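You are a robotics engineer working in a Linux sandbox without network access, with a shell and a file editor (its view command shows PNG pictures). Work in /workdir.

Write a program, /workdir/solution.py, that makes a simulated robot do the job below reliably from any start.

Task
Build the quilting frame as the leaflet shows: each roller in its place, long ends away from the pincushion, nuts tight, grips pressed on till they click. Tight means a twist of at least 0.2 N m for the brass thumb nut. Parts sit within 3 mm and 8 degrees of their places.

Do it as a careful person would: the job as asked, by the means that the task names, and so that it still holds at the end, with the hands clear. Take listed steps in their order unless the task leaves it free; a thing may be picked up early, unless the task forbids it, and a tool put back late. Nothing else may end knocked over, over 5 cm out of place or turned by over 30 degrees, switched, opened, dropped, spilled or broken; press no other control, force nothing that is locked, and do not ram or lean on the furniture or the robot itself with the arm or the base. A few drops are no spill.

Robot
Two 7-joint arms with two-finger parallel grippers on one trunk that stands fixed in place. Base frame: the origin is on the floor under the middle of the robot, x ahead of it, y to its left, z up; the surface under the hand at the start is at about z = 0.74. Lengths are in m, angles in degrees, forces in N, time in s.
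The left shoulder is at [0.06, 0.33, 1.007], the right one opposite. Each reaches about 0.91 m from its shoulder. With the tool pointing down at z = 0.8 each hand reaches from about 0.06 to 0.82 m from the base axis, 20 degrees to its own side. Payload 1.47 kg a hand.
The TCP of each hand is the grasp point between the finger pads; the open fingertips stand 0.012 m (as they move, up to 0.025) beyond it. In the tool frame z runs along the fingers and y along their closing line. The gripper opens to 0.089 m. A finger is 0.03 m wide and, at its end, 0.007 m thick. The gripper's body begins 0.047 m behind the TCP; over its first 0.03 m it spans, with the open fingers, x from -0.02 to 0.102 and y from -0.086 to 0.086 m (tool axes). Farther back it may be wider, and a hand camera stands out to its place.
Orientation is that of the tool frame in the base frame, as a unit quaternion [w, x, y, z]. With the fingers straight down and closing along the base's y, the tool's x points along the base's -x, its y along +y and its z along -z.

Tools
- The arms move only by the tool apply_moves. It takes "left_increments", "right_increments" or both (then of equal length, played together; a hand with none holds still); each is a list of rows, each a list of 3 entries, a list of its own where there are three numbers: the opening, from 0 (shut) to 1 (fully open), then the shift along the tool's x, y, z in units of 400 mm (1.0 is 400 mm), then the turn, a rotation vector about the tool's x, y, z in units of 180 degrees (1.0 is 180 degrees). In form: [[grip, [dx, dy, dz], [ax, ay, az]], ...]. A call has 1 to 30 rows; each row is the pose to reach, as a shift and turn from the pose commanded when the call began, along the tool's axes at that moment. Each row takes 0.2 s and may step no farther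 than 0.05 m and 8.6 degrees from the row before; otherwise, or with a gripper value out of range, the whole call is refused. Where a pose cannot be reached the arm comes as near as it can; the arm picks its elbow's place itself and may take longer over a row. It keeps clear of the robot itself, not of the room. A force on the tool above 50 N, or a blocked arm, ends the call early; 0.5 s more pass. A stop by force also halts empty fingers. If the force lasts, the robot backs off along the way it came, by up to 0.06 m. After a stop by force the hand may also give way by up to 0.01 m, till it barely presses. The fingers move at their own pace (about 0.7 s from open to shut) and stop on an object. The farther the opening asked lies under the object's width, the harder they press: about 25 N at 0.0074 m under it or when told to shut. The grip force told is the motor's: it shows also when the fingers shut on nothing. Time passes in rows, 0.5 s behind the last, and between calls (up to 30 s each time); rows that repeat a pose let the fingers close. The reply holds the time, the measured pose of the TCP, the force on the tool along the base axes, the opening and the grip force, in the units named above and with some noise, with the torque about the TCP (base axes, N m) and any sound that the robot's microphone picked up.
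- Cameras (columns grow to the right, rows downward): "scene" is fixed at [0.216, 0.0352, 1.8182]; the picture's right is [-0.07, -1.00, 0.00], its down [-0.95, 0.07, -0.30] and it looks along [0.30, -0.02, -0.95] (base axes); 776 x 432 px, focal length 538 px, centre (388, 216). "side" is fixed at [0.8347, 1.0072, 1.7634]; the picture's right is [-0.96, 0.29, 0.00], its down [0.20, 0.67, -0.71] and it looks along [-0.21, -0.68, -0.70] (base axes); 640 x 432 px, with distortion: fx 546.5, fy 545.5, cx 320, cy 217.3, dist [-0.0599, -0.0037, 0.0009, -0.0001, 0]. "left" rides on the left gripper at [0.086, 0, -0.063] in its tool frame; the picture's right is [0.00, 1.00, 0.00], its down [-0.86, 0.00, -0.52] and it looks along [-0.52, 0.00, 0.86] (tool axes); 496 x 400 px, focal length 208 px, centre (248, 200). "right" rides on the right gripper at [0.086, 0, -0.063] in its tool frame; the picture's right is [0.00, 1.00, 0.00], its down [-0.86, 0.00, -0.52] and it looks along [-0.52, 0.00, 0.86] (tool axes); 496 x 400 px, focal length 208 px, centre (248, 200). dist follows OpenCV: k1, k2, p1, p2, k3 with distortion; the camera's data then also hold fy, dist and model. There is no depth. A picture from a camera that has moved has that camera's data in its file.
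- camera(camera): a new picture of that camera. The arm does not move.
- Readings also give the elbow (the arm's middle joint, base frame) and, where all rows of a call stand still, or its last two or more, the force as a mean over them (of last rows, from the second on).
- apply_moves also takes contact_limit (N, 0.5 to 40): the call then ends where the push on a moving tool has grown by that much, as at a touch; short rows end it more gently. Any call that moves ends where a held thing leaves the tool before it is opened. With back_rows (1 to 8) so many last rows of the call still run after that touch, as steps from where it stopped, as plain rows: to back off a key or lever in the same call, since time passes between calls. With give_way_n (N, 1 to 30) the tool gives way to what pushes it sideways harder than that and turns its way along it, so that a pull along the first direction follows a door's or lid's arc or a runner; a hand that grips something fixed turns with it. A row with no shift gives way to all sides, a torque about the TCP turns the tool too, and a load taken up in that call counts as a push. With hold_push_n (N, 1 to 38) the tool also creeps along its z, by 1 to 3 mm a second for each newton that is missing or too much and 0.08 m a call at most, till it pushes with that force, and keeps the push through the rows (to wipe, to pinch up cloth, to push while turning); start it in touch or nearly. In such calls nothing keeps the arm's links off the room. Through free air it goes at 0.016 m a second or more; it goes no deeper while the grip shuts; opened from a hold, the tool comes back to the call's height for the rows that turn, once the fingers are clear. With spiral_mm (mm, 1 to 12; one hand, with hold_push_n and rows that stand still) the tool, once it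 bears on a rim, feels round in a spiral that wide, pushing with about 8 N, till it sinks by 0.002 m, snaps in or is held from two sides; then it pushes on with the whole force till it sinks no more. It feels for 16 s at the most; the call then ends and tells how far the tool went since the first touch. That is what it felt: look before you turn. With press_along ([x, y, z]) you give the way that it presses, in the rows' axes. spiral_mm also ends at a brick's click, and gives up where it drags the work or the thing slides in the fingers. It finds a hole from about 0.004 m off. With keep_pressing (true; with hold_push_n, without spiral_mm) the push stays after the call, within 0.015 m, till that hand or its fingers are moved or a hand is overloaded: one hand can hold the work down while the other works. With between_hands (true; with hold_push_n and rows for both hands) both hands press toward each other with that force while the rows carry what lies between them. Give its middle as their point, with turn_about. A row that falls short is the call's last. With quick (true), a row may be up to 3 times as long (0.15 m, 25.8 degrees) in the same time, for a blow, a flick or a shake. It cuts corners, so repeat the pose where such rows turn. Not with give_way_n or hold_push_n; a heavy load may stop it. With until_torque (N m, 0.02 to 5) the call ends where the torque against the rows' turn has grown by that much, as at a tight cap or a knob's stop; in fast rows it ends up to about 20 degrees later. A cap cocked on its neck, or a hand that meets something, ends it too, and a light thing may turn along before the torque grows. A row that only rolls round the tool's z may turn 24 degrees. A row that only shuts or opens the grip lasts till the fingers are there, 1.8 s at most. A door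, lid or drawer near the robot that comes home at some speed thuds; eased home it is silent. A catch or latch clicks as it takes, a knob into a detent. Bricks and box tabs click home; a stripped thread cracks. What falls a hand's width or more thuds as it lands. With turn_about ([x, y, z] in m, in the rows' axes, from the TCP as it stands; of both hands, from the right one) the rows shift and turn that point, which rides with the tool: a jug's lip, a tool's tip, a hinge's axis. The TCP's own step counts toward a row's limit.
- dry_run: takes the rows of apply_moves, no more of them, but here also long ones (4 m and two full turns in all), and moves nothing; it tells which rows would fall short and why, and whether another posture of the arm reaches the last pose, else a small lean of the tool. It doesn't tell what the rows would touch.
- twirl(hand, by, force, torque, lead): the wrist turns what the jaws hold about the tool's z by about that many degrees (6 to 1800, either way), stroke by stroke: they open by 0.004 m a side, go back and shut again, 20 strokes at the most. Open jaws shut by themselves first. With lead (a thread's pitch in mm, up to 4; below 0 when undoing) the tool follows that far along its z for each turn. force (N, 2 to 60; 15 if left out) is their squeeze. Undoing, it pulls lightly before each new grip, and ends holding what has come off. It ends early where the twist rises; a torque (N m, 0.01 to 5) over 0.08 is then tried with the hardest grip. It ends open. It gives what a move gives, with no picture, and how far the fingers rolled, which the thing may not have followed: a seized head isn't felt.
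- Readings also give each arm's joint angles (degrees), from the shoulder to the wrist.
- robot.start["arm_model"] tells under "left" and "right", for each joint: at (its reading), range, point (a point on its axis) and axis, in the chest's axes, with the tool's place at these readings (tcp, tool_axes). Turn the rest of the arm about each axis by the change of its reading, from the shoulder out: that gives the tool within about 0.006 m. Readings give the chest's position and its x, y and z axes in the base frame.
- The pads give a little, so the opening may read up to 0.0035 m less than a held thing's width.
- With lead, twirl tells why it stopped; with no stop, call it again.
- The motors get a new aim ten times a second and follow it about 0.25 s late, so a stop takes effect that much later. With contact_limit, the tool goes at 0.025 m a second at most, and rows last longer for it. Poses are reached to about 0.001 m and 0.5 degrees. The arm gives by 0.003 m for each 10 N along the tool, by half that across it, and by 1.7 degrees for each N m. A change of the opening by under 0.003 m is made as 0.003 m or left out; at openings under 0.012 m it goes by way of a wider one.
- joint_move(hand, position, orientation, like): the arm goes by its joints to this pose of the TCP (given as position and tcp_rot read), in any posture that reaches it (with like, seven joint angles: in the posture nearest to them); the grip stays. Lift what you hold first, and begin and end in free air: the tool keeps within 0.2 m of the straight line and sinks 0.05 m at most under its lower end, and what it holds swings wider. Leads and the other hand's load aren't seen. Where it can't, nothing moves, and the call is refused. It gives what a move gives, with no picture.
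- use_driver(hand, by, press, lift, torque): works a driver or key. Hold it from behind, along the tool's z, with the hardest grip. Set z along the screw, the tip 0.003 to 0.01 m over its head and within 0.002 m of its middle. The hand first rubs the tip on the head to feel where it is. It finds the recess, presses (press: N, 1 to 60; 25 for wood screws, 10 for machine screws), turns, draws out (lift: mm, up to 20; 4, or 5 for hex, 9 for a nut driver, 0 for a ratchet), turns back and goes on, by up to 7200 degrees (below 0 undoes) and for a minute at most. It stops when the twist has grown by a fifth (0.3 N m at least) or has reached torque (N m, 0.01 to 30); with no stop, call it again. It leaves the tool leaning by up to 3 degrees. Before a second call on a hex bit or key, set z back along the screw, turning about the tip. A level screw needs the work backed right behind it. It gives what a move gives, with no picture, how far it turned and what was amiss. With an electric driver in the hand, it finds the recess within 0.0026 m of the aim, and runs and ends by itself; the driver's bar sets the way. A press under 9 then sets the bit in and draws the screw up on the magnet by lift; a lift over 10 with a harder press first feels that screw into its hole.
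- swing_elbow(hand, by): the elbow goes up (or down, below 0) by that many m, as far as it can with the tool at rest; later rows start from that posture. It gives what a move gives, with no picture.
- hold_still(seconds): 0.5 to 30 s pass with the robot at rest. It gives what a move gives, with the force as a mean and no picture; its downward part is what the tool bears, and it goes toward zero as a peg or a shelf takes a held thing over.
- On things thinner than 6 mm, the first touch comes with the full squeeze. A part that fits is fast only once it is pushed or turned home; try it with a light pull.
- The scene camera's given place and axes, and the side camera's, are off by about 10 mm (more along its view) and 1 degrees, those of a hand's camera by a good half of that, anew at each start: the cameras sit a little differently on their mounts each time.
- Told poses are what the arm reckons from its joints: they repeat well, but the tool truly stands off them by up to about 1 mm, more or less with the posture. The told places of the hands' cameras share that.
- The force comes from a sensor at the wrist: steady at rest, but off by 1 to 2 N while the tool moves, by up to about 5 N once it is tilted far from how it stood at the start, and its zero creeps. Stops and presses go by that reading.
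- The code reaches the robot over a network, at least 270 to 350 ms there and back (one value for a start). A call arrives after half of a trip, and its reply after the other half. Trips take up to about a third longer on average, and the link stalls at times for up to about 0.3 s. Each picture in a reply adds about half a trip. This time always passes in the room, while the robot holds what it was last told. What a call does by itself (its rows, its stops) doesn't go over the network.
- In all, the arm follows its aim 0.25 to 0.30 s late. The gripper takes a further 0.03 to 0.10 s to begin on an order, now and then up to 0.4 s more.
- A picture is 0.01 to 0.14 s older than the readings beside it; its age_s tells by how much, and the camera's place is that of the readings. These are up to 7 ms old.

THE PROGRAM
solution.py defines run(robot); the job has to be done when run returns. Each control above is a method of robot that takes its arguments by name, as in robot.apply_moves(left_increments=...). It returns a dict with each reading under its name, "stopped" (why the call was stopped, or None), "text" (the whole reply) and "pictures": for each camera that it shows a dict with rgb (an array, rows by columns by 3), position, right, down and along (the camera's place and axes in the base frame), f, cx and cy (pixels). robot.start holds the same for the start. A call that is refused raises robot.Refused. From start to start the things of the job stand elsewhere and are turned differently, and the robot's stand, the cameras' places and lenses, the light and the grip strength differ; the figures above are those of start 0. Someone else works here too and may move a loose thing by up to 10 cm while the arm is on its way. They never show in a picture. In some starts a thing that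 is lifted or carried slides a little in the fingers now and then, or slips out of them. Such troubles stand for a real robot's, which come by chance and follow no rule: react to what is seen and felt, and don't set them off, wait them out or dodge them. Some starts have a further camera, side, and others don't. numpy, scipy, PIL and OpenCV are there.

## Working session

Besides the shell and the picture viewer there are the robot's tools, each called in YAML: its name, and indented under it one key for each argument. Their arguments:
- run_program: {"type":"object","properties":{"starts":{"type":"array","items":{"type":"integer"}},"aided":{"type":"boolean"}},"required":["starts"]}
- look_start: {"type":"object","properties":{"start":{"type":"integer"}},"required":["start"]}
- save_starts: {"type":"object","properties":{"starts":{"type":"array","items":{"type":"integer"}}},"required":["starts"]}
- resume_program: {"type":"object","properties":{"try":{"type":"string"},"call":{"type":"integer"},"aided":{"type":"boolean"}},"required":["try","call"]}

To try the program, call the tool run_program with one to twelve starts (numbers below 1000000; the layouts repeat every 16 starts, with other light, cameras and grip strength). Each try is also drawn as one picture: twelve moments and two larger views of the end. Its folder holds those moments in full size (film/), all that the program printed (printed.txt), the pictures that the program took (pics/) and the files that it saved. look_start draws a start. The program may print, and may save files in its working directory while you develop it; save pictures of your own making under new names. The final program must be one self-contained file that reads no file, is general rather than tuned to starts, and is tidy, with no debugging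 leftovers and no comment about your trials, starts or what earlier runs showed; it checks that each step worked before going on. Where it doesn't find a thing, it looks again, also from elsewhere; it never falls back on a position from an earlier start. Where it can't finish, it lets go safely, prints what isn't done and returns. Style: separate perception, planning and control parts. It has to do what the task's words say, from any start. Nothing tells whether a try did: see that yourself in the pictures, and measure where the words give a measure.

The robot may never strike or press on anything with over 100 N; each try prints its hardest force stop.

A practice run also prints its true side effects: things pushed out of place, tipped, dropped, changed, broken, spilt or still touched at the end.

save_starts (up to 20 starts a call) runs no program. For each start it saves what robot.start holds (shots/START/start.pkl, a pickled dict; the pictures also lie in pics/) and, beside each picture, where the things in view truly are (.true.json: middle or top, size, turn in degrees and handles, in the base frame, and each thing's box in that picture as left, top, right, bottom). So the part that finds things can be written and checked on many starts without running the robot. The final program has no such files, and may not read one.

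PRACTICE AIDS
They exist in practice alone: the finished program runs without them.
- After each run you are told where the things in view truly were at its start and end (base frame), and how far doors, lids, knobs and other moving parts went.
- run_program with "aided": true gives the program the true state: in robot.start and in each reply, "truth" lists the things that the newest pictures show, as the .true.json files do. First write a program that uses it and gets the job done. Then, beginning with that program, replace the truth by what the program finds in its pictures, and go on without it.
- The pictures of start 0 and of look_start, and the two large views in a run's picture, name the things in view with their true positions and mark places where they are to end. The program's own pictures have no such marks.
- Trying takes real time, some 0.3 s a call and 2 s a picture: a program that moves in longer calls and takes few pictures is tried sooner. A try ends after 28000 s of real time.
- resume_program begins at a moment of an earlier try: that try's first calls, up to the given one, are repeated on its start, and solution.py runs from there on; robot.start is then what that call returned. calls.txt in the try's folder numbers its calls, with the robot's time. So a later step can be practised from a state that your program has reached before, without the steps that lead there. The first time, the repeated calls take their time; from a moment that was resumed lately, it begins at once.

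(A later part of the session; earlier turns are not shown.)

```bash
cd /workdir; cat src/4_detection.py
```

```text
def mat_grey(view, region):
    """The colour of the mat: the middle of the nearly neutral pixels in a region of the picture."""
    pixels = view.smooth[region & ~view.fingers]
    tint = np.abs(np.diff(np.log(pixels + 4), axis=1))
    pixels = pixels[(tint[:, 0] < 0.17) & (tint[:, 1] < 0.2) & (pixels[:, 1] > 45)]
    return np.median(pixels, axis=0) if len(pixels) > 300 else np.full(3, 120.0)


def colour_classes(view, grey):
    """For each colour how much of it each pixel has. Colours are taken relative to the mat's grey."""
    levels = np.log((view.smooth + 4) / (grey + 4))
    red, yellow, light = levels[..., 0] - levels[..., 1], levels[..., 1] - levels[..., 2], levels[..., 1]
    neutral = (np.abs(red) < 0.11) & (np.abs(yellow) < 0.15)
    brass = (yellow > 0.6) & (red < 0.55) & (yellow > 1.7 * np.abs(red))
    classes = {
        "grey": neutral & (light > -0.8) & (light < 0.4),
        "white": neutral * np.clip((light - 0.05) / 0.3, 0, 1.5),
        "black": (np.abs(red) < 0.14) * (np.abs(yellow) < 0.2) * np.clip((-light - 0.1) / 0.6, 0, 2),
        "beech": (red > 0.08) & (yellow > red) & ~brass,
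        "walnut": (red > 0.11) & (red < 0.55) & (yellow < red) & (yellow > 0.1 * red) & (light < 0.15),
        "brass": brass | (view.smooth[..., 1] > 243),
        "red": (red > 0.45) & (yellow < 0.4 * red),
        "green": (red < -0.15) & (yellow > 0.13),
        "blue": (red < -0.08) & (yellow < -0.18),
    }
    return {name: np.float32(amount) for name, amount in classes.items()}


def disc(radius):
    return cv2.getStructuringElement(cv2.MORPH_ELLIPSE, (2 * radius + 1,) * 2)


def grown(mask, pixels):
    return cv2.dilate(np.uint8(mask), disc(pixels)).astype(bool)


class Grid:
    """Square cells over a rectangle of the table, x down the rows and y along them."""

    def __init__(self, low, high, cell):
        self.low, self.cell = np.array(low[:2], float), cell
        self.size = np.ceil((np.array(high[:2]) - self.low) / cell).astype(int) + 1

    def points(self, z):
        xy = self.low + self.cell * np.moveaxis(np.mgrid[:self.size[0], :self.size[1]], 0, -1)
        return np.concatenate([xy, np.full(xy.shape[:2] + (1,), z)], -1)

    def cells(self, points):
        index = np.clip(np.rint((points[..., :2] - self.low) / self.cell).astype(int), 0, self.size - 1)
        return index[..., 0], index[..., 1]

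    def paint(self, image, corners, value):
        at = (corners[:, 1::-1] - self.low[::-1]) / self.cell
        cv2.fillConvexPoly(image, cv2.convexHull(np.round(at * 8).astype(np.int32)), value, shift=3)

    def footprint(self, solids, pose):
        mask = np.zeros(self.size, np.uint8)
        for solid in solids:
            self.paint(mask, carry(pose, solid.corners), 1)
        return mask.astype(bool)


def level_map(grid, z, sights):
    """Lays sights on a level plane: +1 speaks for their colour, -1 against it."""
    points, total, weight = grid.points(z), 0, 0
    for sight in sights:
        at = np.float32(np.clip(sight.view.project(points), -9, 9999))
        seen = cv2.remap(np.float32(sight.usable), at, None, cv2.INTER_NEAREST) / ((points - sight.view.eye) ** 2).sum(-1) ** 2
        total, weight = total + seen * (2 * cv2.remap(sight.amount, at, None, cv2.INTER_LINEAR) - 1), weight + seen
    return np.float32(total / np.maximum(weight, 1e-6))


def footprint_peaks(grid, evidence, solids, yaws, rim, count, least):
    """The places and turns at which a footprint has the most evidence inside and the least round it."""
    radius = grid.cell * np.ceil((max(np.linalg.norm(s.corners[:, :2], axis=1).max() for s in solids) + rim) / grid.cell)
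    patch, scores = Grid((-radius, -radius), (radius - 1e-9, radius - 1e-9), grid.cell), []
    for yaw in yaws:
        inner = patch.footprint(solids, make_pose(ORIGIN, turn(Z, yaw)))
        outer = grown(inner, round(rim / grid.cell)) & ~inner
        scores.append(cv2.filter2D(evidence, -1, np.float32(inner / inner.sum() - outer / outer.sum()) / 2, borderType=cv2.BORDER_CONSTANT))
    best, best_yaw, peaks = np.max(scores, axis=0), np.argmax(scores, axis=0), []
    while len(peaks) < count and best.max() > least:
        cell = np.unravel_index(best.argmax(), best.shape)
        peaks.append((grid.low + grid.cell * np.array(cell), yaws[best_yaw[cell]], float(best[cell])))
        best[grown(grid.footprint(solids, make_pose((*peaks[-1][0], 0), turn(Z, peaks[-1][1]))), 2)] = -9
    return peaks


class Sight:
    """How much of one colour each pixel of a view has, and which pixels can be trusted."""

    def __init__(self, view, amount, usable):
        self.view, self.amount, self.usable = view, amount, usable

    def match(self, solids, pose, search=0.0):
        """How much more of the colour lies inside a silhouette than round it, less if much of it is hidden.

        The silhouette is shifted by up to `search` metres; the best shift is told in pixels.
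        """
        scale = self.view.focal / max(0.05, self.view.in_camera(pose[:3, 3])[2])
        rim, slack = max(2, round(0.004 * scale)), round(search * scale)
        mask = self.view.silhouette(solids, pose)
        x, y, w, h = cv2.boundingRect(np.uint8(mask))
        if w * h < 25:
            return 0.0, np.zeros(2)
        inner = np.pad(mask[y:y + h, x:x + w], rim)
        outer = grown(inner, rim) & ~inner
        pad = rim + slack
        corner = np.float32([[1, 0, pad - x], [0, 1, pad - y]])
        usable, amount = (cv2.warpAffine(np.float32(image), corner, (w + 2 * pad, h + 2 * pad)) for image in (self.usable, self.amount))
        seen_in, seen_out, sum_in, sum_out = (cv2.matchTemplate(image, np.float32(region), cv2.TM_CCORR)
                                              for image in (usable, usable * amount) for region in (inner, outer))
        scores = np.minimum(1, sum_in / (seen_in + 5) - sum_out / (seen_out + 5)) * np.minimum(1, 1.5 * seen_in / inner.sum())
        scores -= 0.03 * (np.mgrid[-slack:slack + 1, -slack:slack + 1] ** 2).sum(0) / max(1, slack) ** 2
        return float(scores.max()), np.array(np.unravel_index(scores.argmax(), scores.shape))[::-1] - slack


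@dataclass(eq=False)
class Part:
    kind: Kind
    pose: np.ndarray
    score: float = 0.0
    misses: list = field(default_factory=list)  # the tool's poses in tries to take it that failed

    def middle(self):
        return carry(self.pose, self.kind.middle)


ON_A_LEVEL = np.array([0.010, 0.010, 0.0005, 0.3, 0.3, 10])
ASKEW = np.array([0.010, 0.010, 0.003, 7, 7, 10])
FOUND = 0.55  # the least mean of silhouette match and edge support


class Scene:
    """What is known of the mat, the frame, the rollers' rack and the loose parts."""

    def __init__(self):
        self.mat = self.base = self.rack = None
        self.filled = []  # the seats that have their parts
        self.loose = []

    def frame(self):
        """The base with everything that has been put on it."""
        shape = Shape().include(BASE, np.eye(4))
        for seat in self.filled:
            shape.include(seat.kind.shape, seat.pose)
        return shape

    def fixtures(self):
        return [(self.frame(), self.base)] + ([] if self.rack is None else [(RACK, self.rack)])

    def over_mat(self, points, border=0.0):
        return np.all(np.abs(carry(inverse(self.mat), points)[..., :2]) < MAT_HALF + border, -1)

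    def over_table(self, points, border=0.0):
        """The table ends a little in front of the mat, and the leaflet stands behind it."""
        local = carry(inverse(self.mat), points)
        return (local[..., 0] > -MAT_HALF[0] - 0.04 - border) & np.all(np.abs(local[..., :2]) < MAT_HALF + (0.1, 0.2), -1)

    def ground(self, points, border=0.0):
        """The height of the table, the mat or the board under each point."""
        over_board = np.all(np.abs(carry(inverse(self.base), points)[..., :2]) < BOARD_HALF + border, -1)
        return np.where(over_board, MAT + BOARD, np.where(self.over_mat(points, border), MAT, TABLE))

    def colours(self, view):
        if not hasattr(view, "colours"):
            points = view.on_mat_level
            region = np.all(np.abs(points[..., :2] - (0.55, 0)) < (0.18, 0.5), -1) if self.mat is None else self.over_mat(points)
            view.colours = colour_classes(view, mat_grey(view, region))
        return view.colours

    def find_mat(self, views):
        shape = Shape(0.005).block(*MAT_HALF, MAT - TABLE)
        grid = Grid((0.15, -0.7), (1.05, 0.8), 0.005)
        evidence = level_map(grid, MAT, [Sight(v, self.colours(v)["grey"], ~v.fingers) for v in views])
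        evidence = cv2.morphologyEx(evidence, cv2.MORPH_CLOSE, np.ones((3, 11)))
        peaks = footprint_peaks(grid, evidence, shape.solids, range(-9, 10, 3), 0.025, 1, 0.2)
        for xy, yaw, _ in peaks:
            shape.edges = shape.edges[shape.edges[:, 0, 2] > MAT - TABLE - 1e-6]
            self.mat = fit_shape(views, shape, make_pose((*xy, TABLE), turn(Z, yaw)), ON_A_LEVEL, (6, 4, 3)).pose
        return bool(peaks)

    def grid(self, cell):
        return Grid(self.mat[:2, 3] - MAT_HALF - (0.08, 0.2), self.mat[:2, 3] + MAT_HALF + (0.1, 0.2), cell)

    def find_base(self, views):
        """Finds the board as the place where the mat does not show, and its way round by the studs and the ring."""
        grid, frame = self.grid(0.005), self.frame()
        sights = [Sight(v, 1 - self.colours(v)["grey"], ~v.fingers & self.over_mat(v.on_mat_level, -0.003)) for v in views]
        peaks = footprint_peaks(grid, level_map(grid, MAT + BOARD / 2, sights), BASE.solids[:1], range(0, 180, 4), 0.02, 2, 0.2)
        fits = [fit_shape(views, frame, make_pose((*xy, MAT), turn(Z, yaw + half)), ON_A_LEVEL, (10, 6, 4, 3, 2))
                for xy, yaw, _ in peaks for half in (0, 180)]
        best = max(fits, key=lambda fit: fit.support, default=None)
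        if best is None or best.support < 0.35:
            return False
        self.base = best.pose
        return True

    def sight(self, view, kind, others):
        """A view's evidence for a kind of part, less the hand, the other things and backgrounds of its colour."""
        frame, points, amount = self.frame(), view.on_mat_level, self.colours(view)[kind.colour]
        covered = view.fingers | view.silhouette(frame.solids[1:] + [RING], self.base)
        for part in others:
            covered |= view.silhouette(part.kind.shape.solids, part.pose)
        alike = np.zeros_like(covered)
        if kind.colour in ("black", "white", "walnut"):
            alike = ~self.over_table(points, -0.003)
        if kind.colour == "beech":
            alike = ~self.over_mat(points, -0.003) | grown(view.silhouette(frame.solids[:1], self.base), 1)
            if self.rack is not None:
                alike |= view.silhouette(RACK.solids, self.rack)
        return Sight(view, amount, ~covered & ~(alike & (amount > 0.3)))

    def settled(self, eye, kind, rest, yaw, point):
        """The pose in which a part lies on the ground with its middle on the ray from an eye through a point."""
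        rotation, middle = turn(Z, yaw) @ rest.rotation, kind.middle
        offsets = (np.r_[kind.shape.corners(), kind.shape.edges[::3, 0]] - middle) @ rotation.T
        for _ in range(2):
            z = (self.ground(point + offsets, -0.004) - offsets[:, 2]).max() + RACK_LIFT * rest.on_rack
            point = eye + (point - eye) * (z - eye[2]) / (point[2] - eye[2])
        return make_pose(point - rotation @ middle, rotation)

    def guess(self, sights, kind, rest, yaw, point):
        """A pose near a point at which the part's silhouette covers its colour, and how well it does."""
        view, solids = sights[0].view, kind.shape.solids[kind.coloured]
        pose = self.settled(view.eye, kind, rest, yaw, point)
        score, shift = sights[0].match(solids, pose, 0.012)
        middle = carry(pose, kind.middle)
        pose = self.settled(view.eye, kind, rest, yaw, view.on_level(view.project(middle) + shift, middle[2]))
        return np.mean([score] + [sight.match(solids, pose, 0.002)[0] for sight in sights[1:]]), pose

    def identify(self, views, kind, point, yaw, others):
        """Tries each way that a part can lie near a point, and gives the one that fits the pictures best."""
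        sights = [self.sight(view, kind, others) for view in views]
        reach = 0.06 + 0.1 * kind.long
        hiding = self.fixtures() + [(p.kind.shape, p.pose) for p in others if norm(p.middle() - point) < reach + 0.1 * p.kind.long]
        found = []
        for rest in kind.rests:
            yaws = yaw + np.arange(0, max(1, rest.period), 180 if kind.long else 22.5)
            guesses = sorted((self.guess(sights, kind, rest, a, point) for a in yaws), key=lambda guess: -guess[0])
            for match, pose in guesses[:3]:
                uneven = not rest.on_rack and np.ptp(self.ground(carry(pose, kind.shape.solids[0].corners))) > 0
                if match < 0.25 or (rest.at_step and not uneven):
                    continue
                spread = ASKEW if uneven and (kind.long or rest.period) else ON_A_LEVEL
                fit = fit_shape(views, kind.shape, pose, spread, (4, 3, 2, 1.5, 1.5), others=hiding)
                if rest.mark and fit_shape(views, rest.mark, fit.pose, ON_A_LEVEL / 10, (2, 1.5)).support < 0.7:
                    continue
                if fit.count > 15 and not (rest.at_step and angle_between(fit.pose[:3, 2], Z) < 13):
                    match = np.mean([sight.match(kind.shape.solids[kind.coloured], fit.pose)[0] for sight in sights])
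                    found.append(Part(kind, fit.pose, (fit.support + match) / 2 - rest.handicap))
        return max(found, key=lambda part: part.score, default=None)

    def forget_moved(self, view, held=None):
        """Strikes off the loose parts that a view should show and does not."""
        things = self.loose + ([Part(held.kind, view.tool @ held.pose)] if held else [])
        silhouettes = {part: view.silhouette(part.kind.shape.solids, part.pose) for part in things}
        cover, sights = np.sum(list(silhouettes.values()), axis=0), {}
        for part in list(self.loose):
            solids = part.kind.shape.solids[part.kind.coloured]
            if norm(view.eye - part.middle()) > 0.36 or not view.clear_of_hand(carry(part.pose, solids[0].corners)).all():
                continue
            if part.kind not in sights:
                sights[part.kind] = self.sight(view, part.kind, [])
            sight = Sight(view, sights[part.kind].amount, sights[part.kind].usable & (cover == silhouettes[part]))
            if sight.usable[silhouettes[part]].mean() > 0.7 and sight.match(solids, part.pose, 0.004)[0] < 0.3:
                self.loose.remove(part)

    def track_frame(self, view, hiding=()):
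        """Follows the frame, which slides a little as it is worked on. Tells whether it was seen."""
        frame, spread = self.frame(), np.array([0.008, 0.008, 0.0002, 0.05, 0.05, 3])
        fit = fit_shape([view], frame, self.base, spread, (5, 3, 2, 1.5), others=hiding)
        if fit.support < 0.6:
            starts = [shifted(self.base, turn(Z, angle) @ X * 0.009) for angle in range(0, 360, 60)]
            fit = max([fit] + [fit_shape([view], frame, start, spread, (7, 4, 3, 2, 1.5), others=hiding) for start in starts], key=lambda f: f.support)
        if fit.support < 0.4 or fit.count < 60:
            return False
        self.base = make_pose((*fit.pose[:2, 3], MAT), turn(Z, heading(fit.pose[:3, 0])))
        return True

    def locate(self, view, seat, hiding):
        """The pose of a seat, by its landmark."""
        spread = np.array([0.0015, 0.0015, 0.0001, 0.02, 0.02, 0.5])
        axes = np.eye(3)
        if seat.kind is GRIPS:
            spread, axes = np.array([0.001, 0.0015, 0.0005, 0.02, 0.02, 0.02]), self.base[:3, :3]
        fit = fit_shape([view], seat.landmark, self.base, spread, (2.5, 2, 1.5, 1.5), axes, hiding)
        return (fit.pose if fit.support > 0.4 and fit.count > 8 else self.base) @ seat.pose

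    def height_over_seat(self, view, seat):
        """How far short of its seat a part is, or None if it is not there."""
        pose = self.base @ seat.pose
        spread = np.array([0.001, 0.001, 0.004, 0.5, 1.5, 0.5])
        fits = [fit_shape([view], seat.kind.shape, shifted(pose, rise * pose[:3, 2]), spread, (3, 2, 1.5, 1.5), pose[:3, :3], self.fixtures())
                for rise in (0, 0.006, 0.012)]
        best = max(fits, key=lambda fit: fit.support)
        return carry(inverse(pose), best.pose[:3, 3])[2] if best.support > 0.4 and best.count > 15 else None

    def missing(self, kind):
        return kind.count - sum(thing.kind is kind for thing in self.filled + self.loose)

    def find_parts(self, views, kinds=KINDS):
        """Looks for the parts that are not accounted for."""
        grid = self.grid(0.003)
        for kind in kinds:
            if self.missing(kind) <= 0:
                continue
            solids = kind.shape.solids[kind.coloured]
            z = MAT + RACK_LIFT * kind.rests[0].on_rack + kind.middle[2] - kind.shape.corners()[:, 2].min()
            evidence = level_map(grid, z, [self.sight(view, kind, self.loose) for view in views])
            yaws = range(0, 180, 4) if kind.long else [0]
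            for xy, yaw, _ in footprint_peaks(grid, evidence, solids, yaws, 0.008, self.missing(kind) + 3, 0.2):
                point = np.array([*xy, z])
                for chosen in best_views(views, carry(make_pose(point - kind.middle, turn(Z, yaw)), solids[0].corners)):
                    part = self.identify(chosen, kind, point, yaw, self.loose) if self.missing(kind) > 0 else None
                    if part and part.score > FOUND and all(norm(part.middle() - p.middle()) > 0.015 for p in self.loose):
                        self.loose.append(part)
                        break
            rollers = [part for part in self.loose if part.kind in ROLLERS]
            if self.rack is None and len(rollers) == 3:
                self.rack = make_pose(np.mean([part.middle() for part in rollers], axis=0), rollers[0].pose[:3, :3])


def best_views(views, points):
    """For each camera its one or two nearest views that show some points, the camera with the nearest first."""
    shown = sorted(((norm(v.eye - points.mean(0)) / share ** 2, k) for k, v in enumerate(views)
                    if (share := v.clear_of_hand(points).mean()) > 0.5))
    by_camera = {}
    for _, k in shown:
        by_camera.setdefault(views[k].side, []).append(views[k])
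    return [chosen[:2] for chosen in by_camera.values()]


def held_pose(view, held):
    """The pose of a held part in the tool's frame. It may have slid or turned between the pads."""
    shape, pose, axes = held.kind.shape, view.tool @ held.pose, view.tool[:3, :3]
    firm = fit_shape([view], shape, pose, np.array([0.0015, 0.0004, 0.0004, 0.3, 1.5, 0.3]), (3, 2, 1.5, 1.5), axes)
    best = firm
    if firm.support < 0.7:
        bite = carry(view.tool, (tip_length(held.kind.width) - held.kind.depth) * Z)
        for ahead, out, angle in itertools.product((0, -0.005, 0.005), (0, 0.005), (0, -12, 12)):
            start = shifted(turned(pose, turn(axes[:, 1], angle), bite), axes @ (ahead, 0, out))
            slid = fit_shape([view], shape, start, np.array([0.004, 0.0004, 0.003, 0.3, 6, 0.3]), (6, 4, 2.5, 1.5, 1.5), axes)
            if slid.support > max(best.support, firm.support + 0.1):
                best = slid
    return inverse(view.tool) @ best.pose


def locate_nut(views, guess, height_spread):
    """The foot of a nut that sits on its stud."""
    fit = fit_shape(views, NUTS.shape, make_pose(guess), np.array([0.003, 0.003, height_spread, 0.1, 0.1, 0.1]), (5, 3, 2, 1.5, 1.5))
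    return fit.pose[:3, 3] if fit.support > 0.4 else guess
```

```bash
cd /workdir; cat src/5_kinematics.py src/7_arm.py
```

```text
# ======================================================================================
# Planning
# ======================================================================================

def spin_y(a):
    c, s, o = np.cos(a), np.sin(a), np.zeros_like(a)
    return np.moveaxis(np.array([[c, o, s], [o, o + 1, o], [-s, o, c]]), (0, 1), (-2, -1))


def spin_z(a):
    c, s, o = np.cos(a), np.sin(a), np.zeros_like(a)
    return np.moveaxis(np.array([[c, -s, o], [s, c, o], [o, o, o + 1]]), (0, 1), (-2, -1))


def tilt_of(tool):
    """How far the fingers lean from straight down; above 0 the camera rises."""
    return float(np.degrees(np.arctan2(tool[2, 0], -tool[2, 2])))


def tool_rotation(toward, tilt=0):
    """Fingers down, the camera on the side of a heading, and the fingers leaning that way by tilt."""
    return turn(Z, toward) @ turn(Y, -tilt) @ np.diag([1.0, -1, -1])


class Kinematics:
    """One arm: its joints turn about z, y, z, y, z, y, z of an arm that stands straight up."""

    def __init__(self, start, side):
        model = start["arm_model"][side]
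        self.outward = 1 if side == "left" else -1
        self.limits = np.array(model["range"])
        points, axes = np.array(model["point"] + [model["tcp"]]), unit(model["axis"])
        tool = np.array(model["tool_axes"]).T
        for k, reading in enumerate(model["at"]):
            back = turn(axes[k], -reading)
            points[k:], axes[k:], tool = (points[k:] - points[k]) @ back.T + points[k], axes[k:] @ back.T, back @ tool
        self.signs = np.round(axes[:, 1] + axes[:, 2])
        self.shoulder = points[0] + start["chest position"]
        self.upper, self.fore, self.hand = (points[[3, 5, 7]] - points[[0, 3, 5]]) * (1, 0, 1)
        self.flange = np.round(tool)

    def _frames(self, joints):
        q = np.moveaxis(np.radians(joints) * self.signs, -1, 0)
        upper = spin_z(q[0]) @ spin_y(q[1]) @ spin_z(q[2])
        fore = upper @ spin_y(q[3])
        hand = fore @ spin_z(q[4]) @ spin_y(q[5])
        elbow = self.shoulder + upper @ self.upper
        return elbow, fore, elbow + fore @ self.fore, hand, spin_z(q[6])

    def forward(self, joints):
        _, _, wrist, hand, roll = self._frames(joints)
        return make_pose(wrist + hand @ self.hand, hand @ roll @ self.flange)

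    def spheres(self, joints):
        """Centres and radii of balls that cover the elbow, the forearm, the wrist and, the last two, the hand."""
        elbow, fore, wrist, hand, _ = self._frames(joints)
        side, along, tcp = self.outward * fore[..., 1], fore[..., 2], wrist + hand @ self.hand
        centres = [elbow, elbow + 0.075 * side, wrist - 0.24 * along + 0.05 * side, wrist - 0.13 * along,
                   wrist + 0.04 * hand[..., 1], wrist - 0.04 * hand[..., 1], wrist + hand @ (self.hand * X),
                   tcp - 0.15 * hand[..., 2], tcp - 0.06 * hand[..., 2]]
        return np.stack(centres, -2), np.array([0.065, 0.055, 0.055, 0.055, 0.052, 0.052, 0.055, 0.075, 0.100])

    def postures(self, pose, margin=5):
        """Joint angles that reach a pose, for steps of the last joint."""
        roll = np.radians(np.arange(-170.0, 170.1, 2))
        hand = pose[:3, :3] @ self.flange.T @ spin_z(-roll)
        span = pose[:3, 3] - hand @ self.hand - self.shoulder
        a, b = norm(self.upper), norm(self.fore)
        bend = ((span ** 2).sum(1) - a * a - b * b) / (2 * a * b)
        ok = np.abs(bend) < np.cos(np.radians(14))
        roll, hand, span = roll[ok], hand[ok], span[ok]
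        elbow = np.arccos(bend[ok]) + np.arctan2(*self.upper[::2]) - np.arctan2(*self.fore[::2])
        in_fore = spin_y(-elbow) @ self.upper + self.fore
        line = unit(span)
        cos_b, sin_b = unit(in_fore)[:, 2:], np.abs(unit(in_fore)[:, :1])
        skew = (hand[..., 1] * line).sum(1, keepdims=True)
        first = unit(hand[..., 1] - skew * line)
        cos_s = -cos_b * skew / np.maximum(sin_b * np.sqrt(np.maximum(1 - skew ** 2, 0)), 1e-9)
        sin_s = np.sqrt(np.maximum(1 - cos_s ** 2, 0))
        found = []
        for side in (1, -1):
            z = cos_b * line + sin_b * (cos_s * first + side * sin_s * np.cross(line, first))
            x = (span - in_fore[:, 2:] * z) / in_fore[:, :1]
            fore = np.stack([x, np.cross(z, x), z], -1)
            u, w = fore @ spin_y(-elbow), fore.transpose(0, 2, 1) @ hand
            for s in (1, -1):
                q = [np.arctan2(s * u[:, 1, 2], s * u[:, 0, 2]), s * np.arccos(np.clip(u[:, 2, 2], -1, 1)),
                     np.arctan2(s * u[:, 2, 1], -s * u[:, 2, 0]), elbow,
                     np.arctan2(-w[:, 0, 1], w[:, 1, 1]), np.arctan2(-w[:, 2, 0], w[:, 2, 2]), roll]
                found.append(np.degrees(q).T[np.abs(cos_s[:, 0]) < 1] * self.signs)
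        found = np.concatenate(found)
        return found[np.all((found > self.limits[:, 0] + margin) & (found < self.limits[:, 1] - margin), 1)]


# ======================================================================================
# Control
# ======================================================================================

class Setback(Exception):
    """A step did not work; it may be tried again."""


class Arm:
    """Moves one arm and keeps its latest readings."""

    def __init__(self, robot, side):
        self.robot, self.side = robot, side
        self.kinematics = Kinematics(robot.start, side)
        self.mount = TOLD_MOUNT
        self.asked_opening = FULL_OPENING
        self.held = None  # the part in the hand, with its pose in the tool's frame
        self.other = None
        self.engaged = False  # whether it has to stay where it is while the other arm works
        self.read(robot.start)
        self.home = self.joints

    def read(self, reply):
        def own(name):
            return np.array(reply[f"{self.side}_{name}"])

        self.pose = make_pose(own("position"), Rotation.from_quat(np.roll(own("tcp_rot"), -1)).as_matrix())
        self.joints, self.opening = own("joint angles"), float(own("opening"))
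        self.force, self.torque = own("ft_force"), own("torque")
        self.heard = " ".join(line for line in reply["text"].splitlines() if line.startswith("heard"))

    def call(self, control, **arguments):
        """Runs a control of the robot and tells why it was stopped, if it was."""
        try:
            reply = getattr(self.robot, control)(**arguments)
        except self.robot.Refused as refusal:
            raise Setback(f"the {self.side} arm refused a move: {refusal}") from refusal
        self.read(reply)
        if reply["stopped"]:
            self.other.read(reply)
        if self.held and self.opening < self.held.kind.width - 0.007:
            name, self.held = self.held.kind.name, None
            raise Setback(f"the {name} slipped out of the {self.side} hand")
        return reply["stopped"]

    def load_points(self):
        return carry(self.held.pose, part_points(self.held.kind)) if self.held else np.zeros((0, 3))

    def row(self, pose, opening):
        step = inverse(self.pose) @ pose
        return [float(np.clip(opening / FULL_OPENING, 0, 1)), (step[:3, 3] / 0.4).tolist(), (turn_vector(step[:3, :3]) / 180).tolist()]

    def play(self, poses, opening=None, **options):
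        """Plays one row for each pose. Tells whether it ended at a touch; a touch that was not asked for is a setback."""
        self.asked_opening = self.asked_opening if opening is None else opening
        for k in range(0, len(poses), 30):
            start, rows = self.pose, poses[k:k + 30]
            stopped = self.call("apply_moves", **{f"{self.side}_increments": [self.row(pose, self.asked_opening) for pose in rows]}, **options)
            if stopped and "row's line" in stopped:
                self.pose = nearest_on_way([start] + rows, self.pose[:3, 3])
            if stopped and "contact_limit" not in options:
                raise Setback(f"the {self.side} arm was {stopped}")
            if stopped or "hold_push_n" in options:
                return bool(stopped)
            if gap(self.pose, rows[-1])[0] > 0.012:
                raise Setback(f"the {self.side} arm fell short")
            self.pose = rows[-1]
        return False

    def move(self, *targets, step=0.025, wait=0, **options):
        """Goes straight from pose to pose, by a step a row at most, and then waits for so many rows."""
        poses = []
        for start, target in zip((self.pose,) + targets, targets):
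            distance, angle = gap(start, target)
            count = max(1, int(np.ceil(max(distance / step, angle / 7))))
            poses += [between(start, target, (k + 1) / count) for k in range(count)]
        return self.play(poses + poses[-1:] * wait, **options)

    def shift(self, by, **options):
        return self.move(shifted(self.pose, by), **options)

    def set_opening(self, opening):
        self.play([self.pose] * 2, opening)

    def let_go(self, way=Z):
        """Opens a little and draws back."""
        self.held = None
        self.set_opening(self.opening + 0.006)
        self.shift(0.03 * way, step=0.01, wait=2)

    def loosen(self):
        """Opens the fingers a little if they squeeze something that is not theirs to carry."""
        if not self.held and self.opening > self.asked_opening + 0.003:
            self.set_opening(self.opening + 0.008)

    def rise(self):
        """Goes straight up till the hand and its load can pass over everything."""
        above = travel_pose(self.pose, self.load_points())
        if above[2, 3] > self.pose[2, 3] + 0.002:
            self.move(shifted(self.pose, min(0.008, above[2, 3] - self.pose[2, 3]) * Z), above)

    def joint_move(self, joints, pose):
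        quaternion = np.roll(Rotation.from_matrix(pose[:3, :3]).as_quat(), 1)
        return self.call("joint_move", hand=self.side, position=pose[:3, 3].tolist(), orientation=quaternion.tolist(), like=joints.tolist())

    def swing_to(self, joints, pose=None):
        """Goes to a posture by the joints, and back again if something is in the way."""
        before = self.joints, self.pose
        pose = self.kinematics.forward(joints) if pose is None else pose
        stopped = self.joint_move(joints, pose)
        if stopped:
            self.joint_move(*before)
        if stopped or gap(self.pose, pose)[0] > 0.012:
            raise Setback(f"the {self.side} arm did not arrive: {stopped}")
        self.pose = pose

    def picture(self):
        return self.robot.camera(camera=self.side)["pictures"][self.side]

    def look(self):
        view = View(self.picture(), self.mount, self.opening, self.side)
        self.pose = view.tool
        return view
```

```bash
cd /workdir; cat src/6_planning.py
```

```text
MARGINS = np.array([0.001, 0.003, 0.006, 0.012])  # gaps between the hand and other things
MARGIN_COSTS = np.array([0, 5.0, 1.5, 0.4])
TRAVEL_HEIGHT = MAT + STUD_TOP + 0.027
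EASY_POSTURE, POSTURE_SCALE = np.array([20, 0, 0, 100, 0, 60, 0]), np.array([70, 80, 70, 200, 70, 200, 250])
IMPOSSIBLE = 1e3
STROKE_OPENING = 0.035
FINGER_TAPER = 0.5  # how fast a finger's bulk grows from its tip


@functools.lru_cache(maxsize=32)
def hand_points(opening):
    """Points on the surface of the hand. All but the fingers' ends are given some extra room."""
    fingers = finger_solids(opening)
    bulk = [Solid(s.centre - s.half - 0.002, s.centre + s.half + 0.002, s.axis) for s in fingers[4:] + list(PALM_SOLIDS)]
    backs = [(x, side * (opening / 2 + 0.007 + FINGER_TAPER * up), tip_length(opening) - up)
             for x in np.linspace(-0.016, 0.016, 9) for side in (1, -1) for up in np.arange(0.002, 0.045, 0.003)]
    return np.float32(np.concatenate([s.skin(0.004) for s in fingers[:4]] + [s.skin(0.007) for s in bulk] + [backs]))


@functools.lru_cache(maxsize=None)
def part_points(kind):
    return np.concatenate([solid.skin(0.008) for solid in kind.shape.solids])


def easy_postures(arm, pose):
    """The postures for a pose, with costs for being near a joint's limit, stretched out or unusual."""
    joints = arm.kinematics.postures(pose, 7)
    spare = np.minimum(arm.kinematics.limits[:, 1] - joints, joints - arm.kinematics.limits[:, 0])
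    cost = (np.maximum(0, 30 - spare) ** 2).sum(1) / 200 + np.maximum(0, 52 - joints[:, 3]) ** 2 / 100
    return joints, cost + (((joints - EASY_POSTURE) / POSTURE_SCALE) ** 2).sum(1)


def first_posture(arm, pose):
    """A posture for a pose while the room is unknown: on its way the arm swings out no farther than it has to."""
    joints, cost = easy_postures(arm, pose)
    plain = np.abs(joints[:, [0, 4]]).max(1) < 75
    centres, radii = arm.kinematics.spheres(np.linspace(arm.joints, joints[plain], 9))
    rightmost = (radii - centres[..., 1]).max(-1)
    outward = np.maximum(0, rightmost.max(0) - np.maximum(rightmost[0], 0.46)) + np.maximum(0, rightmost[-1] - 0.45) / 20
    sinking = np.maximum(0, min(arm.pose[2, 3], pose[2, 3]) - centres[:, :, -1, 2].min(0))
    return joints[plain][np.argmin(cost[plain] + 2000 * (outward + sinking))]


def terraces(solid, pose):
    """Heights, with the outlines of flat layers up to them, that together cover a solid from above."""
    points = carry(pose, solid.corners)
    top = points[:, 2].max()
    if solid.axis is None or abs(pose[2, solid.axis]) > 0.05:
        return [(top, points)]
    levels = top - solid.half[solid.across[0]] * np.array([2.1, 0.7, 0.4, 0.2, 0])
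    return [(high, points[points[:, 2] > low - 0.002]) for low, high in zip(levels, levels[1:])]


class Room:
    """What the hands and the arms have to keep clear of. Grips on the frame leave room for each other by design."""

    def __init__(self, scene, *without):
        self.scene, self.grid = scene, scene.grid(0.0015)
        things = [(BASE, scene.base)] + ([] if scene.rack is None else [(RACK, scene.rack)])
        things += [(part.kind.shape, part.pose) for part in scene.loose if part not in without]
        things += [(seat.kind.shape, scene.base @ seat.pose) for seat in scene.filled if seat not in without and seat.kind is not GRIPS]
        layers = [layer for shape, pose in things for solid in shape.solids for layer in terraces(solid, pose)]
        tops = np.zeros(self.grid.size, np.float32)
        for height, points in sorted(layers + terraces(RING, scene.base), key=lambda layer: layer[0]):
            self.grid.paint(tops, points, height)
        ground = np.float32(scene.ground(self.grid.points(0), 0.003) + 0.0015)
        self.heights = np.stack([np.maximum(ground, cv2.dilate(tops, disc(round(m / self.grid.cell))) + m / 2) for m in MARGINS], -1)

    def free_space(self, points):
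        """The distance from the leaflet, which leans back behind the mat, and from the wall to the mat's right."""
        x, y, z = np.moveaxis(carry(inverse(self.scene.mat), points), -1, 0)
        leaflet = np.maximum(0.9 * (MAT_HALF[0] + 0.005 + 0.45 * z - x), np.abs(y) - 0.33)
        return np.minimum(leaflet, y + MAT_HALF[1] + 0.2)

    def lifts(self, poses, points):
        """For each pose and each margin, by how much the points have to be raised to keep that margin."""
        lifts = []
        for pose in poses:
            placed = points @ np.float32(pose[:3, :3].T) + np.float32(pose[:3, 3])
            low = placed[placed[:, 2] < max(TRAVEL_HEIGHT + 0.03, placed[:, 2].min() + 0.01)]
            lift = (self.heights[self.grid.cells(low)] - low[:, 2:]).max(0)
            lifts.append(np.where(self.free_space(placed[::7]).min() < MARGINS, IMPOSSIBLE, lift))
        return np.array(lifts)

    def squeeze(self, poses, opening):
        """For each pose how far the hand has to be raised to touch nothing, and a cost for how narrow it then is."""
        lifts = self.lifts(poses, hand_points(opening))
        raised = np.maximum(lifts[:, 0], 0)
        return raised, (lifts > raised[:, None] + MARGINS / 2 + 1e-4) @ MARGIN_COSTS

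    def arm_gaps(self, arm, joints, other_joints):
        """How near each posture comes to the room, the things on the table, the shoulder's column and the other arm."""
        centres, radii = arm.kinematics.spheres(joints)
        links, link_radii = centres[..., :-2, :], radii[:-2]
        beside_frame = np.abs(carry(inverse(self.scene.base), links)[..., :2]) - BOARD_HALF
        frame = np.maximum(beside_frame.max(-1), links[..., 2] - MAT - STUD_TOP)
        room = np.minimum(np.minimum(self.free_space(links), frame), links[..., 2] - MAT - LEG) - link_radii
        from_shoulder = centres[..., 3:, :] - arm.kinematics.shoulder
        from_shoulder[..., 2] = np.maximum(from_shoulder[..., 2], 0)
        column = np.linalg.norm(from_shoulder, axis=-1) - radii[3:] - 0.075
        others, other_radii = arm.other.kinematics.spheres(other_joints)
        apart = np.linalg.norm(centres[..., None, :] - others, axis=-1) - radii[:, None] - other_radii
        return np.minimum(np.minimum(room.min(-1), column.min(-1)), apart.min((-1, -2)))

    def posture(self, arm, pose, near=None, pull=90.0):
        """The cost and the joint angles of the best posture for a pose."""
        joints, cost = easy_postures(arm, pose)
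        if not len(joints):
            return IMPOSSIBLE, None
        if near is not None:
            cost += (((joints - near) / pull) ** 2).sum(1)
        likely = np.argsort(cost)[:120:2]
        gaps = self.arm_gaps(arm, joints[likely], arm.other.joints if arm.other.engaged else arm.other.home)
        cost = cost[likely] + 60 * np.maximum(0, 0.04 - gaps) + IMPOSSIBLE * (gaps < 0.005)
        return cost.min(), joints[likely[cost.argmin()]]

    def clear_way(self, arm, start, end):
        """Whether the arm, its hand and its load keep clear while the joints go straight to other angles."""
        way = np.linspace(start, end, 3 + int(np.abs(end - start).max() / 6))
        points = np.float32(np.r_[hand_points(FULL_OPENING)[::5], arm.load_points()])
        lifts = self.lifts([arm.kinematics.forward(joints) for joints in way], points)[:, 2]
        gaps = self.arm_gaps(arm, way, arm.other.joints)
        return lifts[1:-1].max() < max(-0.012, lifts[0]) and gaps[1:].min() > min(0, gaps[0] - 0.005)

    def vias(self, arm, end):
        """Postures above and nearer to the robot than the straight way to another one."""
        first, last, vias = arm.kinematics.forward(arm.joints), arm.kinematics.forward(end), []
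        for rise, back, share in itertools.product((0.06, 0.13), (0.03, 0.11), (0.5, 0.2, 0.8, 0, 1)):
            joints = arm.joints + share * (end - arm.joints)
            pose = arm.kinematics.forward(joints)
            pose[:3, 3] = between(first, last, share)[:3, 3] + rise * Z - back * X
            cost, via = self.posture(arm, pose, joints, 30)
            vias += [via] * bool(cost < IMPOSSIBLE)
        return vias + [arm.home]

    def route(self, arm, end):
        """The fewest postures that lead to another one through free air, or None."""
        if self.clear_way(arm, arm.joints, end):
            return [end]
        ways, unreached = [[arm.joints]], dict(enumerate(self.vias(arm, end)))
        for way in ways:
            for k in [k for k, via in unreached.items() if self.clear_way(arm, way[-1], via)]:
                ways.append(way + [unreached.pop(k)])
                if self.clear_way(arm, ways[-1][-1], end):
                    return ways[-1][1:] + [end]
        return None


def equivalents(kind, pose):
    """The poses in which a part looks the same and its y axis is about level."""
    x, _, z = pose[:3, :3].T
    if kind in ROLLERS:
        across = unit(np.cross(Z, x))
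        return [make_pose(pose[:3, 3], np.c_[x, across, np.cross(x, across)])]
    if not kind.long and abs(z[2]) < np.cos(np.radians(10)):
        across = unit(np.cross(Z, z))
        pose = make_pose(pose[:3, 3], np.c_[np.cross(across, z), across, z])
    step = 180 if kind.long or abs(z[2]) < np.cos(np.radians(10)) else 15
    poses = [pose @ make_pose(ORIGIN, turn(Z, spin)) for spin in range(0, 360, step)]
    if kind in (LEGS, BARS):
        poses += [p @ turned(np.eye(4), turn(Y, 180), kind.middle) for p in poses]
        poses = [p for p in poses if p[2, 2] > -0.5]
    return [p for p in poses if abs(p[2, 1]) < 0.3]


def biting(kind, pose, tilt, toward, along):
    """The tool's pose with the part between the pads, so far along it, and the fingers leaning by tilt from straight down."""
    square = pose @ make_pose((along, 0, kind.bite), tool_rotation(toward))
    tool = square @ make_pose(ORIGIN, turn(Y, tilt - tilt_of(square)))
    return tool @ make_pose((0.008 * np.clip(tilt / 25, -1, 1), 0, kind.depth - tip_length(kind.width)))


def travel_pose(tool, load=()):
    """The pose straight above at which the hand and its load pass over everything."""
    lowest = carry(tool, np.r_[hand_points(FULL_OPENING)[::5], np.reshape(load, (-1, 3))])[:, 2].min()
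    return shifted(tool, (TRAVEL_HEIGHT - min(lowest, tool[2, 3] + 0.024 * tool[2, 2])) * Z)


@dataclass
class Visit:
    """A pose for the tool, and the posture in which to come down to it."""
    tool: np.ndarray
    cost: float
    opening: float
    hold: np.ndarray  # the part's pose in the tool's frame
    raised: float = 0.0
    above: np.ndarray = None
    joints: np.ndarray = None


@dataclass
class Goal:
    """Where a part is to be put: a seat on the frame, or a free spot on the mat."""
    pose: np.ndarray
    drop: float = 0.003
    seat: Seat = None


def seat_goal(scene, seat):
    return Goal(scene.base @ seat.pose, seat.drop, seat)


@dataclass
class Transfer:
    """How an arm takes a part and puts it at a goal. The cost includes a move that has to follow."""
    arm: object
    part: Part
    goal: Goal
    pick: Visit
    place: Visit
    cost: float


def reachable(room, arm, kind, visits, bound=IMPOSSIBLE, keep=None):
    """The cheapest of some visits once the arm's postures count too. With keep, straying from that pose costs."""
    def price(visit):
        return visit.cost + (0 if keep is None else np.dot(gap(keep, visit.tool), (150, 1 / 6)))

    best = None
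    for visit in sorted(visits, key=price):
        cost = price(visit)
        if cost + 0.3 >= bound:
            break
        low_cost, low = room.posture(arm, visit.tool, None if keep is None else arm.joints, 40)
        if cost + low_cost < bound:
            above = travel_pose(visit.tool, carry(visit.hold, part_points(kind)))
            high_cost, joints = room.posture(arm, above, low, 40)
            if cost + max(low_cost, high_cost) < bound:
                bound = cost + max(low_cost, high_cost)
                best = replace(visit, cost=bound, above=above, joints=joints)
    return best


def possible_picks(room, part):
    """Ways to take a part, grouped by how they hold it."""
    kind, groups = part.kind, {}
    tilts = (-15, 0, 10, 20, 30, 40) if kind.long else (-24, -19, -14, 0, 10, 20, 30, 40, 55, 70)
    alongs = (0, 0.02, -0.02, 0.04, -0.04, 0.07, -0.07) if kind.long else (0,)
    options = list(itertools.product(equivalents(kind, part.pose), tilts, (0, 180) if kind in ROLLERS else (0,), alongs))
    tools = [biting(kind, *option) for option in options]
    for spare, spare_cost in ((0.016, 0), (0.008, 2)) if options else ():
        for (frame, tilt, _, along), tool, raised, narrow in zip(options, tools, *room.squeeze(tools, kind.width + spare)):
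            tool = shifted(tool, raised * Z)
            hold = inverse(tool) @ frame
            bite = carry(hold, (along, 0, kind.bite))
            if abs(bite[0]) < 0.0115 and bite[2] < tip_length(kind.width) - 0.0008:
                missed = sum(distance < 0.012 and angle < 20 for distance, angle in (gap(tool, miss) for miss in part.misses))
                cost = narrow + spare_cost + 400 * raised + (tilt / 28) ** 2 + 70 * abs(along) + 6 * missed
                key = along, *np.round(hold[:3, 0 if kind in ROLLERS else 2] * 8), *np.round(hold[:3, 0] * kind.long)
                groups.setdefault(key, []).append(Visit(tool, cost, kind.width + spare, hold))
    return sorted(groups.values(), key=lambda group: min(visit.cost for visit in group))


def possible_places(room, kind, hold, goal):
    """Ways to put a held part at a goal. A long part goes on the frame only when held near its middle."""
    off_middle = abs(carry(inverse(hold), tip_length(kind.width) * Z)[0])
    tools = [pose @ inverse(hold) for pose in equivalents(kind, goal.pose)]
    tools = [tool for tool in tools if -26 < tilt_of(tool) < 82]
    if not tools or (goal.seat and off_middle > 0.055):
        return []
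    opening = kind.width + 0.006
    return [Visit(tool, narrow + 100 * raised + (tilt_of(tool) / 40) ** 2, opening, hold, raised)
            for tool, raised, narrow in zip(tools, *room.squeeze(tools, opening)) if raised <= goal.drop]


def plan_place(room, arm, held, goal, bound=40):
    return reachable(room, arm, held.kind, possible_places(room, held.kind, held.pose, goal), bound)


def plan_transfer(room, arms, part, goal, keep=None, picks=None):
    """The best way for one of the arms to take a part and put it at a goal, or None."""
    best, bound = None, 60
    for group in possible_picks(room, part) if picks is None else picks:
        if min(visit.cost for visit in group) + 1 > bound or not possible_places(room, part.kind, group[0].hold, goal):
            continue
        for arm in arms:
            pick = reachable(room, arm, part.kind, group, bound - 0.5, keep)
            place = pick and plan_place(room, arm, Part(part.kind, pick.hold), goal, bound - pick.cost)
            if place:
                bound = pick.cost + place.cost
                best = Transfer(arm, part, goal, pick, place, bound)
    return best


def free_spots(room, kind, rest, near):
    """Poses on the mat, well apart and the nearest to a point first, where a part can be set down."""
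    scene, points, spots = room.scene, np.float32(part_points(kind)), []
    for x, y, yaw in itertools.product(np.arange(-0.13, 0.14, 0.02), np.arange(-0.38, 0.39, 0.02), np.arange(0, max(rest.period, 1), 90)):
        pose = make_pose(ORIGIN, scene.mat[:3, :3] @ turn(Z, yaw) @ rest.rotation)
        offsets = carry(pose, points - kind.middle)
        pose[:3, 3] = carry(scene.mat, (x, y, 0)) * (1, 1, 0) + (MAT - offsets[:, 2].min()) * Z - pose[:3, :3] @ kind.middle
        spots.append((norm(pose[:2, 3] - near[:2]), pose))
    chosen = []
    for _, pose in sorted(spots, key=lambda spot: spot[0]):
        placed = carry(pose, points[::3])
        if any(gap(pose, other)[0] < 0.05 and gap(pose, other)[1] < 20 for other in chosen) or not scene.over_mat(placed, -0.012).all():
            continue
        if room.heights[room.grid.cells(np.r_[placed, placed + 0.008 * pose[:3, 1], placed - 0.008 * pose[:3, 1]])][:, -1].max() < MAT + 0.003:
            chosen.append(pose)
            yield pose


def spots_for(room, kind, y, count):
    """Free spots near the mat's front edge, for the usual way of lying first."""
    near = carry(room.scene.mat, (-0.1, 0, 0)) * (1, 0, 1) + y * Y
    for rest in [rest for rest in kind.rests if not rest.on_rack][:1 if kind.long else 2]:
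        yield from (Goal(pose) for pose in itertools.islice(free_spots(room, kind, rest, near), count))


def plan_relay(room, arms, part, goal):
    """A way to get a part to a free spot from which it can go on to its goal, or None."""
    picks, found = possible_picks(room, part), []
    for spot in spots_for(room, part.kind, goal.pose[1, 3] / 3, 10) if picks else ():
        transfer = plan_transfer(room, arms, part, spot, picks=picks)
        onward = transfer and plan_transfer(room, arms, Part(part.kind, spot.pose), goal)
        if onward:
            found.append(replace(transfer, cost=transfer.cost + onward.cost + 3))
        if len(found) == 3:
            break
    return min(found, key=lambda transfer: transfer.cost, default=None)


def plan_clearing(scene, arms, part):
    """A way to move a neighbour away that keeps the hands from a part, or None."""
    def distance(other):
        return norm(other.middle() - part.middle())

    for other in sorted((other for other in scene.loose if other is not part and distance(other) < 0.13), key=distance):
        room = Room(scene, other)
        if possible_picks(Room(scene, part, other), part):
            spots = (spot for spot in spots_for(room, other.kind, scene.mat[1, 3], 14) if gap(spot.pose, part.pose)[0] > 0.14)
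            for transfer in filter(None, (plan_transfer(room, arms, other, spot) for spot in spots)):
                return transfer
    return None


def plan_next(scene, arms, seats):
    """The next transfer toward filling some seats, or None. Parts from the left go to seats on the left, and go first."""
    options = []
    for kind in dict.fromkeys(seat.kind for seat in seats):
        parts = sorted((part for part in scene.loose if part.kind is kind), key=lambda part: -part.middle()[1])
        goals = sorted((seat_goal(scene, seat) for seat in seats if seat.kind is kind), key=lambda goal: -goal.pose[1, 3])
        options += [(len(part.misses) + (i != j) / 2, part, goal) for i, part in enumerate(parts) for j, goal in enumerate(goals)]
    options = [option[1:] for option in sorted(options, key=lambda option: option[0])]
    best = None
    for planner, count, good_enough in ((plan_transfer, 8, 9), (plan_relay, 3, 18)):
        for part, goal in options[:count]:
            if best is None or best.cost > good_enough:
                transfer = planner(Room(scene, part), arms, part, goal)
                best = transfer if transfer and (best is None or transfer.cost < best.cost) else best
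    return best or next(filter(None, (plan_clearing(scene, arms, part) for part in dict(options))), None)


def aligned(tool, held, target):
    """The tool's pose, turned as little as can be, with the held part at a target."""
    axis = 0 if held.kind.long else 2
    now, wanted = tool[:3, :3] @ held.pose[:3, axis], target[:3, axis]
    rotation = shortest_turn(now, wanted * np.sign(now @ wanted)) @ tool[:3, :3]
    return make_pose(carry(target, held.kind.middle) - rotation @ carry(held.pose, held.kind.middle), rotation)


def first_look(tool, held, way):
    """A pose over a seat, with the part just higher than the studs and so far aside that it does not hide them."""
    if held.kind is GRIPS:
        aside = 0.03 * way
    elif held.kind in (CHEEKS, BARS):
        aside = 0.017 * tool[:3, 1]
    else:
        aside = -0.022 * unit(np.cross(tool[:3, 1], -Z)) * (held.kind in (LEGS, NUTS))
    lowest = carry(tool, np.r_[carry(held.pose, part_points(held.kind)), hand_points(held.kind.width)])[:, 2].min()
    return shifted(tool, aside + (MAT + STUD_TOP + 0.008 - lowest) * Z)


def plan_home(room, arm):
    """A posture out of the other arm's way."""
    poses = [make_pose((0.33, y * arm.kinematics.outward, 1.08), tool_rotation(0, 10)) for y in (0.42, 0.38, 0.34, 0.30, 0.26)]
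    postures = [room.posture(arm, pose) for pose in poses if room.free_space(pose[:3, 3]) > 0.17]
    return min(((cost + 0.3 * k, joints) for k, (cost, joints) in enumerate(postures)), key=lambda option: option[0])[1]


def plan_look(room, arm, point, toward, height):
    """The cost, the pose and the posture with which a hand camera sees a point from a height above it."""
    options = []
    for swing, tilt in itertools.product((0, 25, -25, 50, -50, 80, -80), (31, 20, 10, 0)):
        rotation = tool_rotation(toward + swing, tilt)
        sight = rotation @ TOLD_MOUNT[:3, 2]
        pose = make_pose(point + sight * height / sight[2] - rotation @ TOLD_MOUNT[:3, 3], rotation)
        cost, joints = room.posture(arm, pose, arm.joints, 150)
        blocked = room.lifts([pose], hand_points(FULL_OPENING))[0, -1] > -0.02
        options.append((cost + abs(swing) / 40 + (31 - tilt) / 15 + IMPOSSIBLE * blocked, pose, joints))
    return min(options, key=lambda option: option[0])


@dataclass
class Strokes:
    """An arm, the lean of its fingers, and the headings between which it turns a nut."""
    arm: object
    tilt: float
    first: float
    last: float
    middle: float
    joints: np.ndarray  # at the middle heading


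def plan_strokes(room, arms, nut):
    """The strokes with the widest arc, or None."""
    best, best_merit = None, 25
    headings = np.arange(-180, 180, 8)
    for tilt in (0, 15, 30, 40):
        tools = [stroke_pose(nut, toward, tilt) for toward in headings]
        raised, narrow = room.squeeze(tools, STROKE_OPENING)
        for arm in arms:
            postures = [room.posture(arm, tool) if up < 0.001 else (IMPOSSIBLE, None) for tool, up in zip(tools, raised)]
            seed = int(np.argmin([cost for cost, _ in postures] + narrow))
            if postures[seed][0] > 6:
                continue
            ends = []
            for way in (1, -1):
                k, joints = 0, postures[seed][1]
                while abs(k) < 18 and raised[(seed + k + way) % len(tools)] < 0.001:
                    cost, onward = room.posture(arm, tools[(seed + k + way) % len(tools)], joints, 12)
                    if cost > 6:
                        break
                    k, joints = k + way, onward
                ends.append(headings[seed] + 8 * k)
            merit = (ends[0] - ends[1]) * (1 - tilt / 200) * (1.0 if arm.side == "left" else 0.85)
            if merit > best_merit:
                best, best_merit = Strokes(arm, tilt, *ends, headings[seed], postures[seed][1]), merit
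        if best_merit > 150:
            break
    return best


def stroke_pose(nut, toward, tilt):
    """The tool's pose on a nut, with the lowest corner of the pads just above the nut's foot."""
    rotation = tool_rotation(toward, tilt)
    tool = make_pose(nut + NUTS.bite * Z, rotation) @ make_pose((0.008 * min(1, tilt / 25), 0, -tip_length(NUTS.width)))
    corner = carry(tool, (-0.016, 0, tip_length(NUTS.width)))
    return shifted(tool, rotation[:, 2] * (nut[2] + 0.0025 - corner[2]) / rotation[2, 2])


def plan_backstop(room, arm, roller):
    """The pose and posture in which shut fingers stand a little way behind a roller's short end."""
    options, along = [], roller[:3, 0]
    for lean, half in itertools.product((0, 10, -10, 20, -20, 30, -30), (180, 0)):
        rotation = turn(along, lean) @ tool_rotation(heading(along) + half)
        tip = carry(roller, (-SHORT_END - 0.016 - 0.012, 0, 0)) + 0.007 * rotation[:, 2]
        tool = make_pose(tip - tip_length(0) * rotation[:, 2], rotation)
        raised, narrow = room.squeeze([tool], 0)
        if raised[0] < 0.001:
            options.append(Visit(tool, narrow[0] + (lean / 15) ** 2 + (half == 0), 0, make_pose(-0.05 * Z)))
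    return reachable(room, arm, NUTS, options, 30)
```

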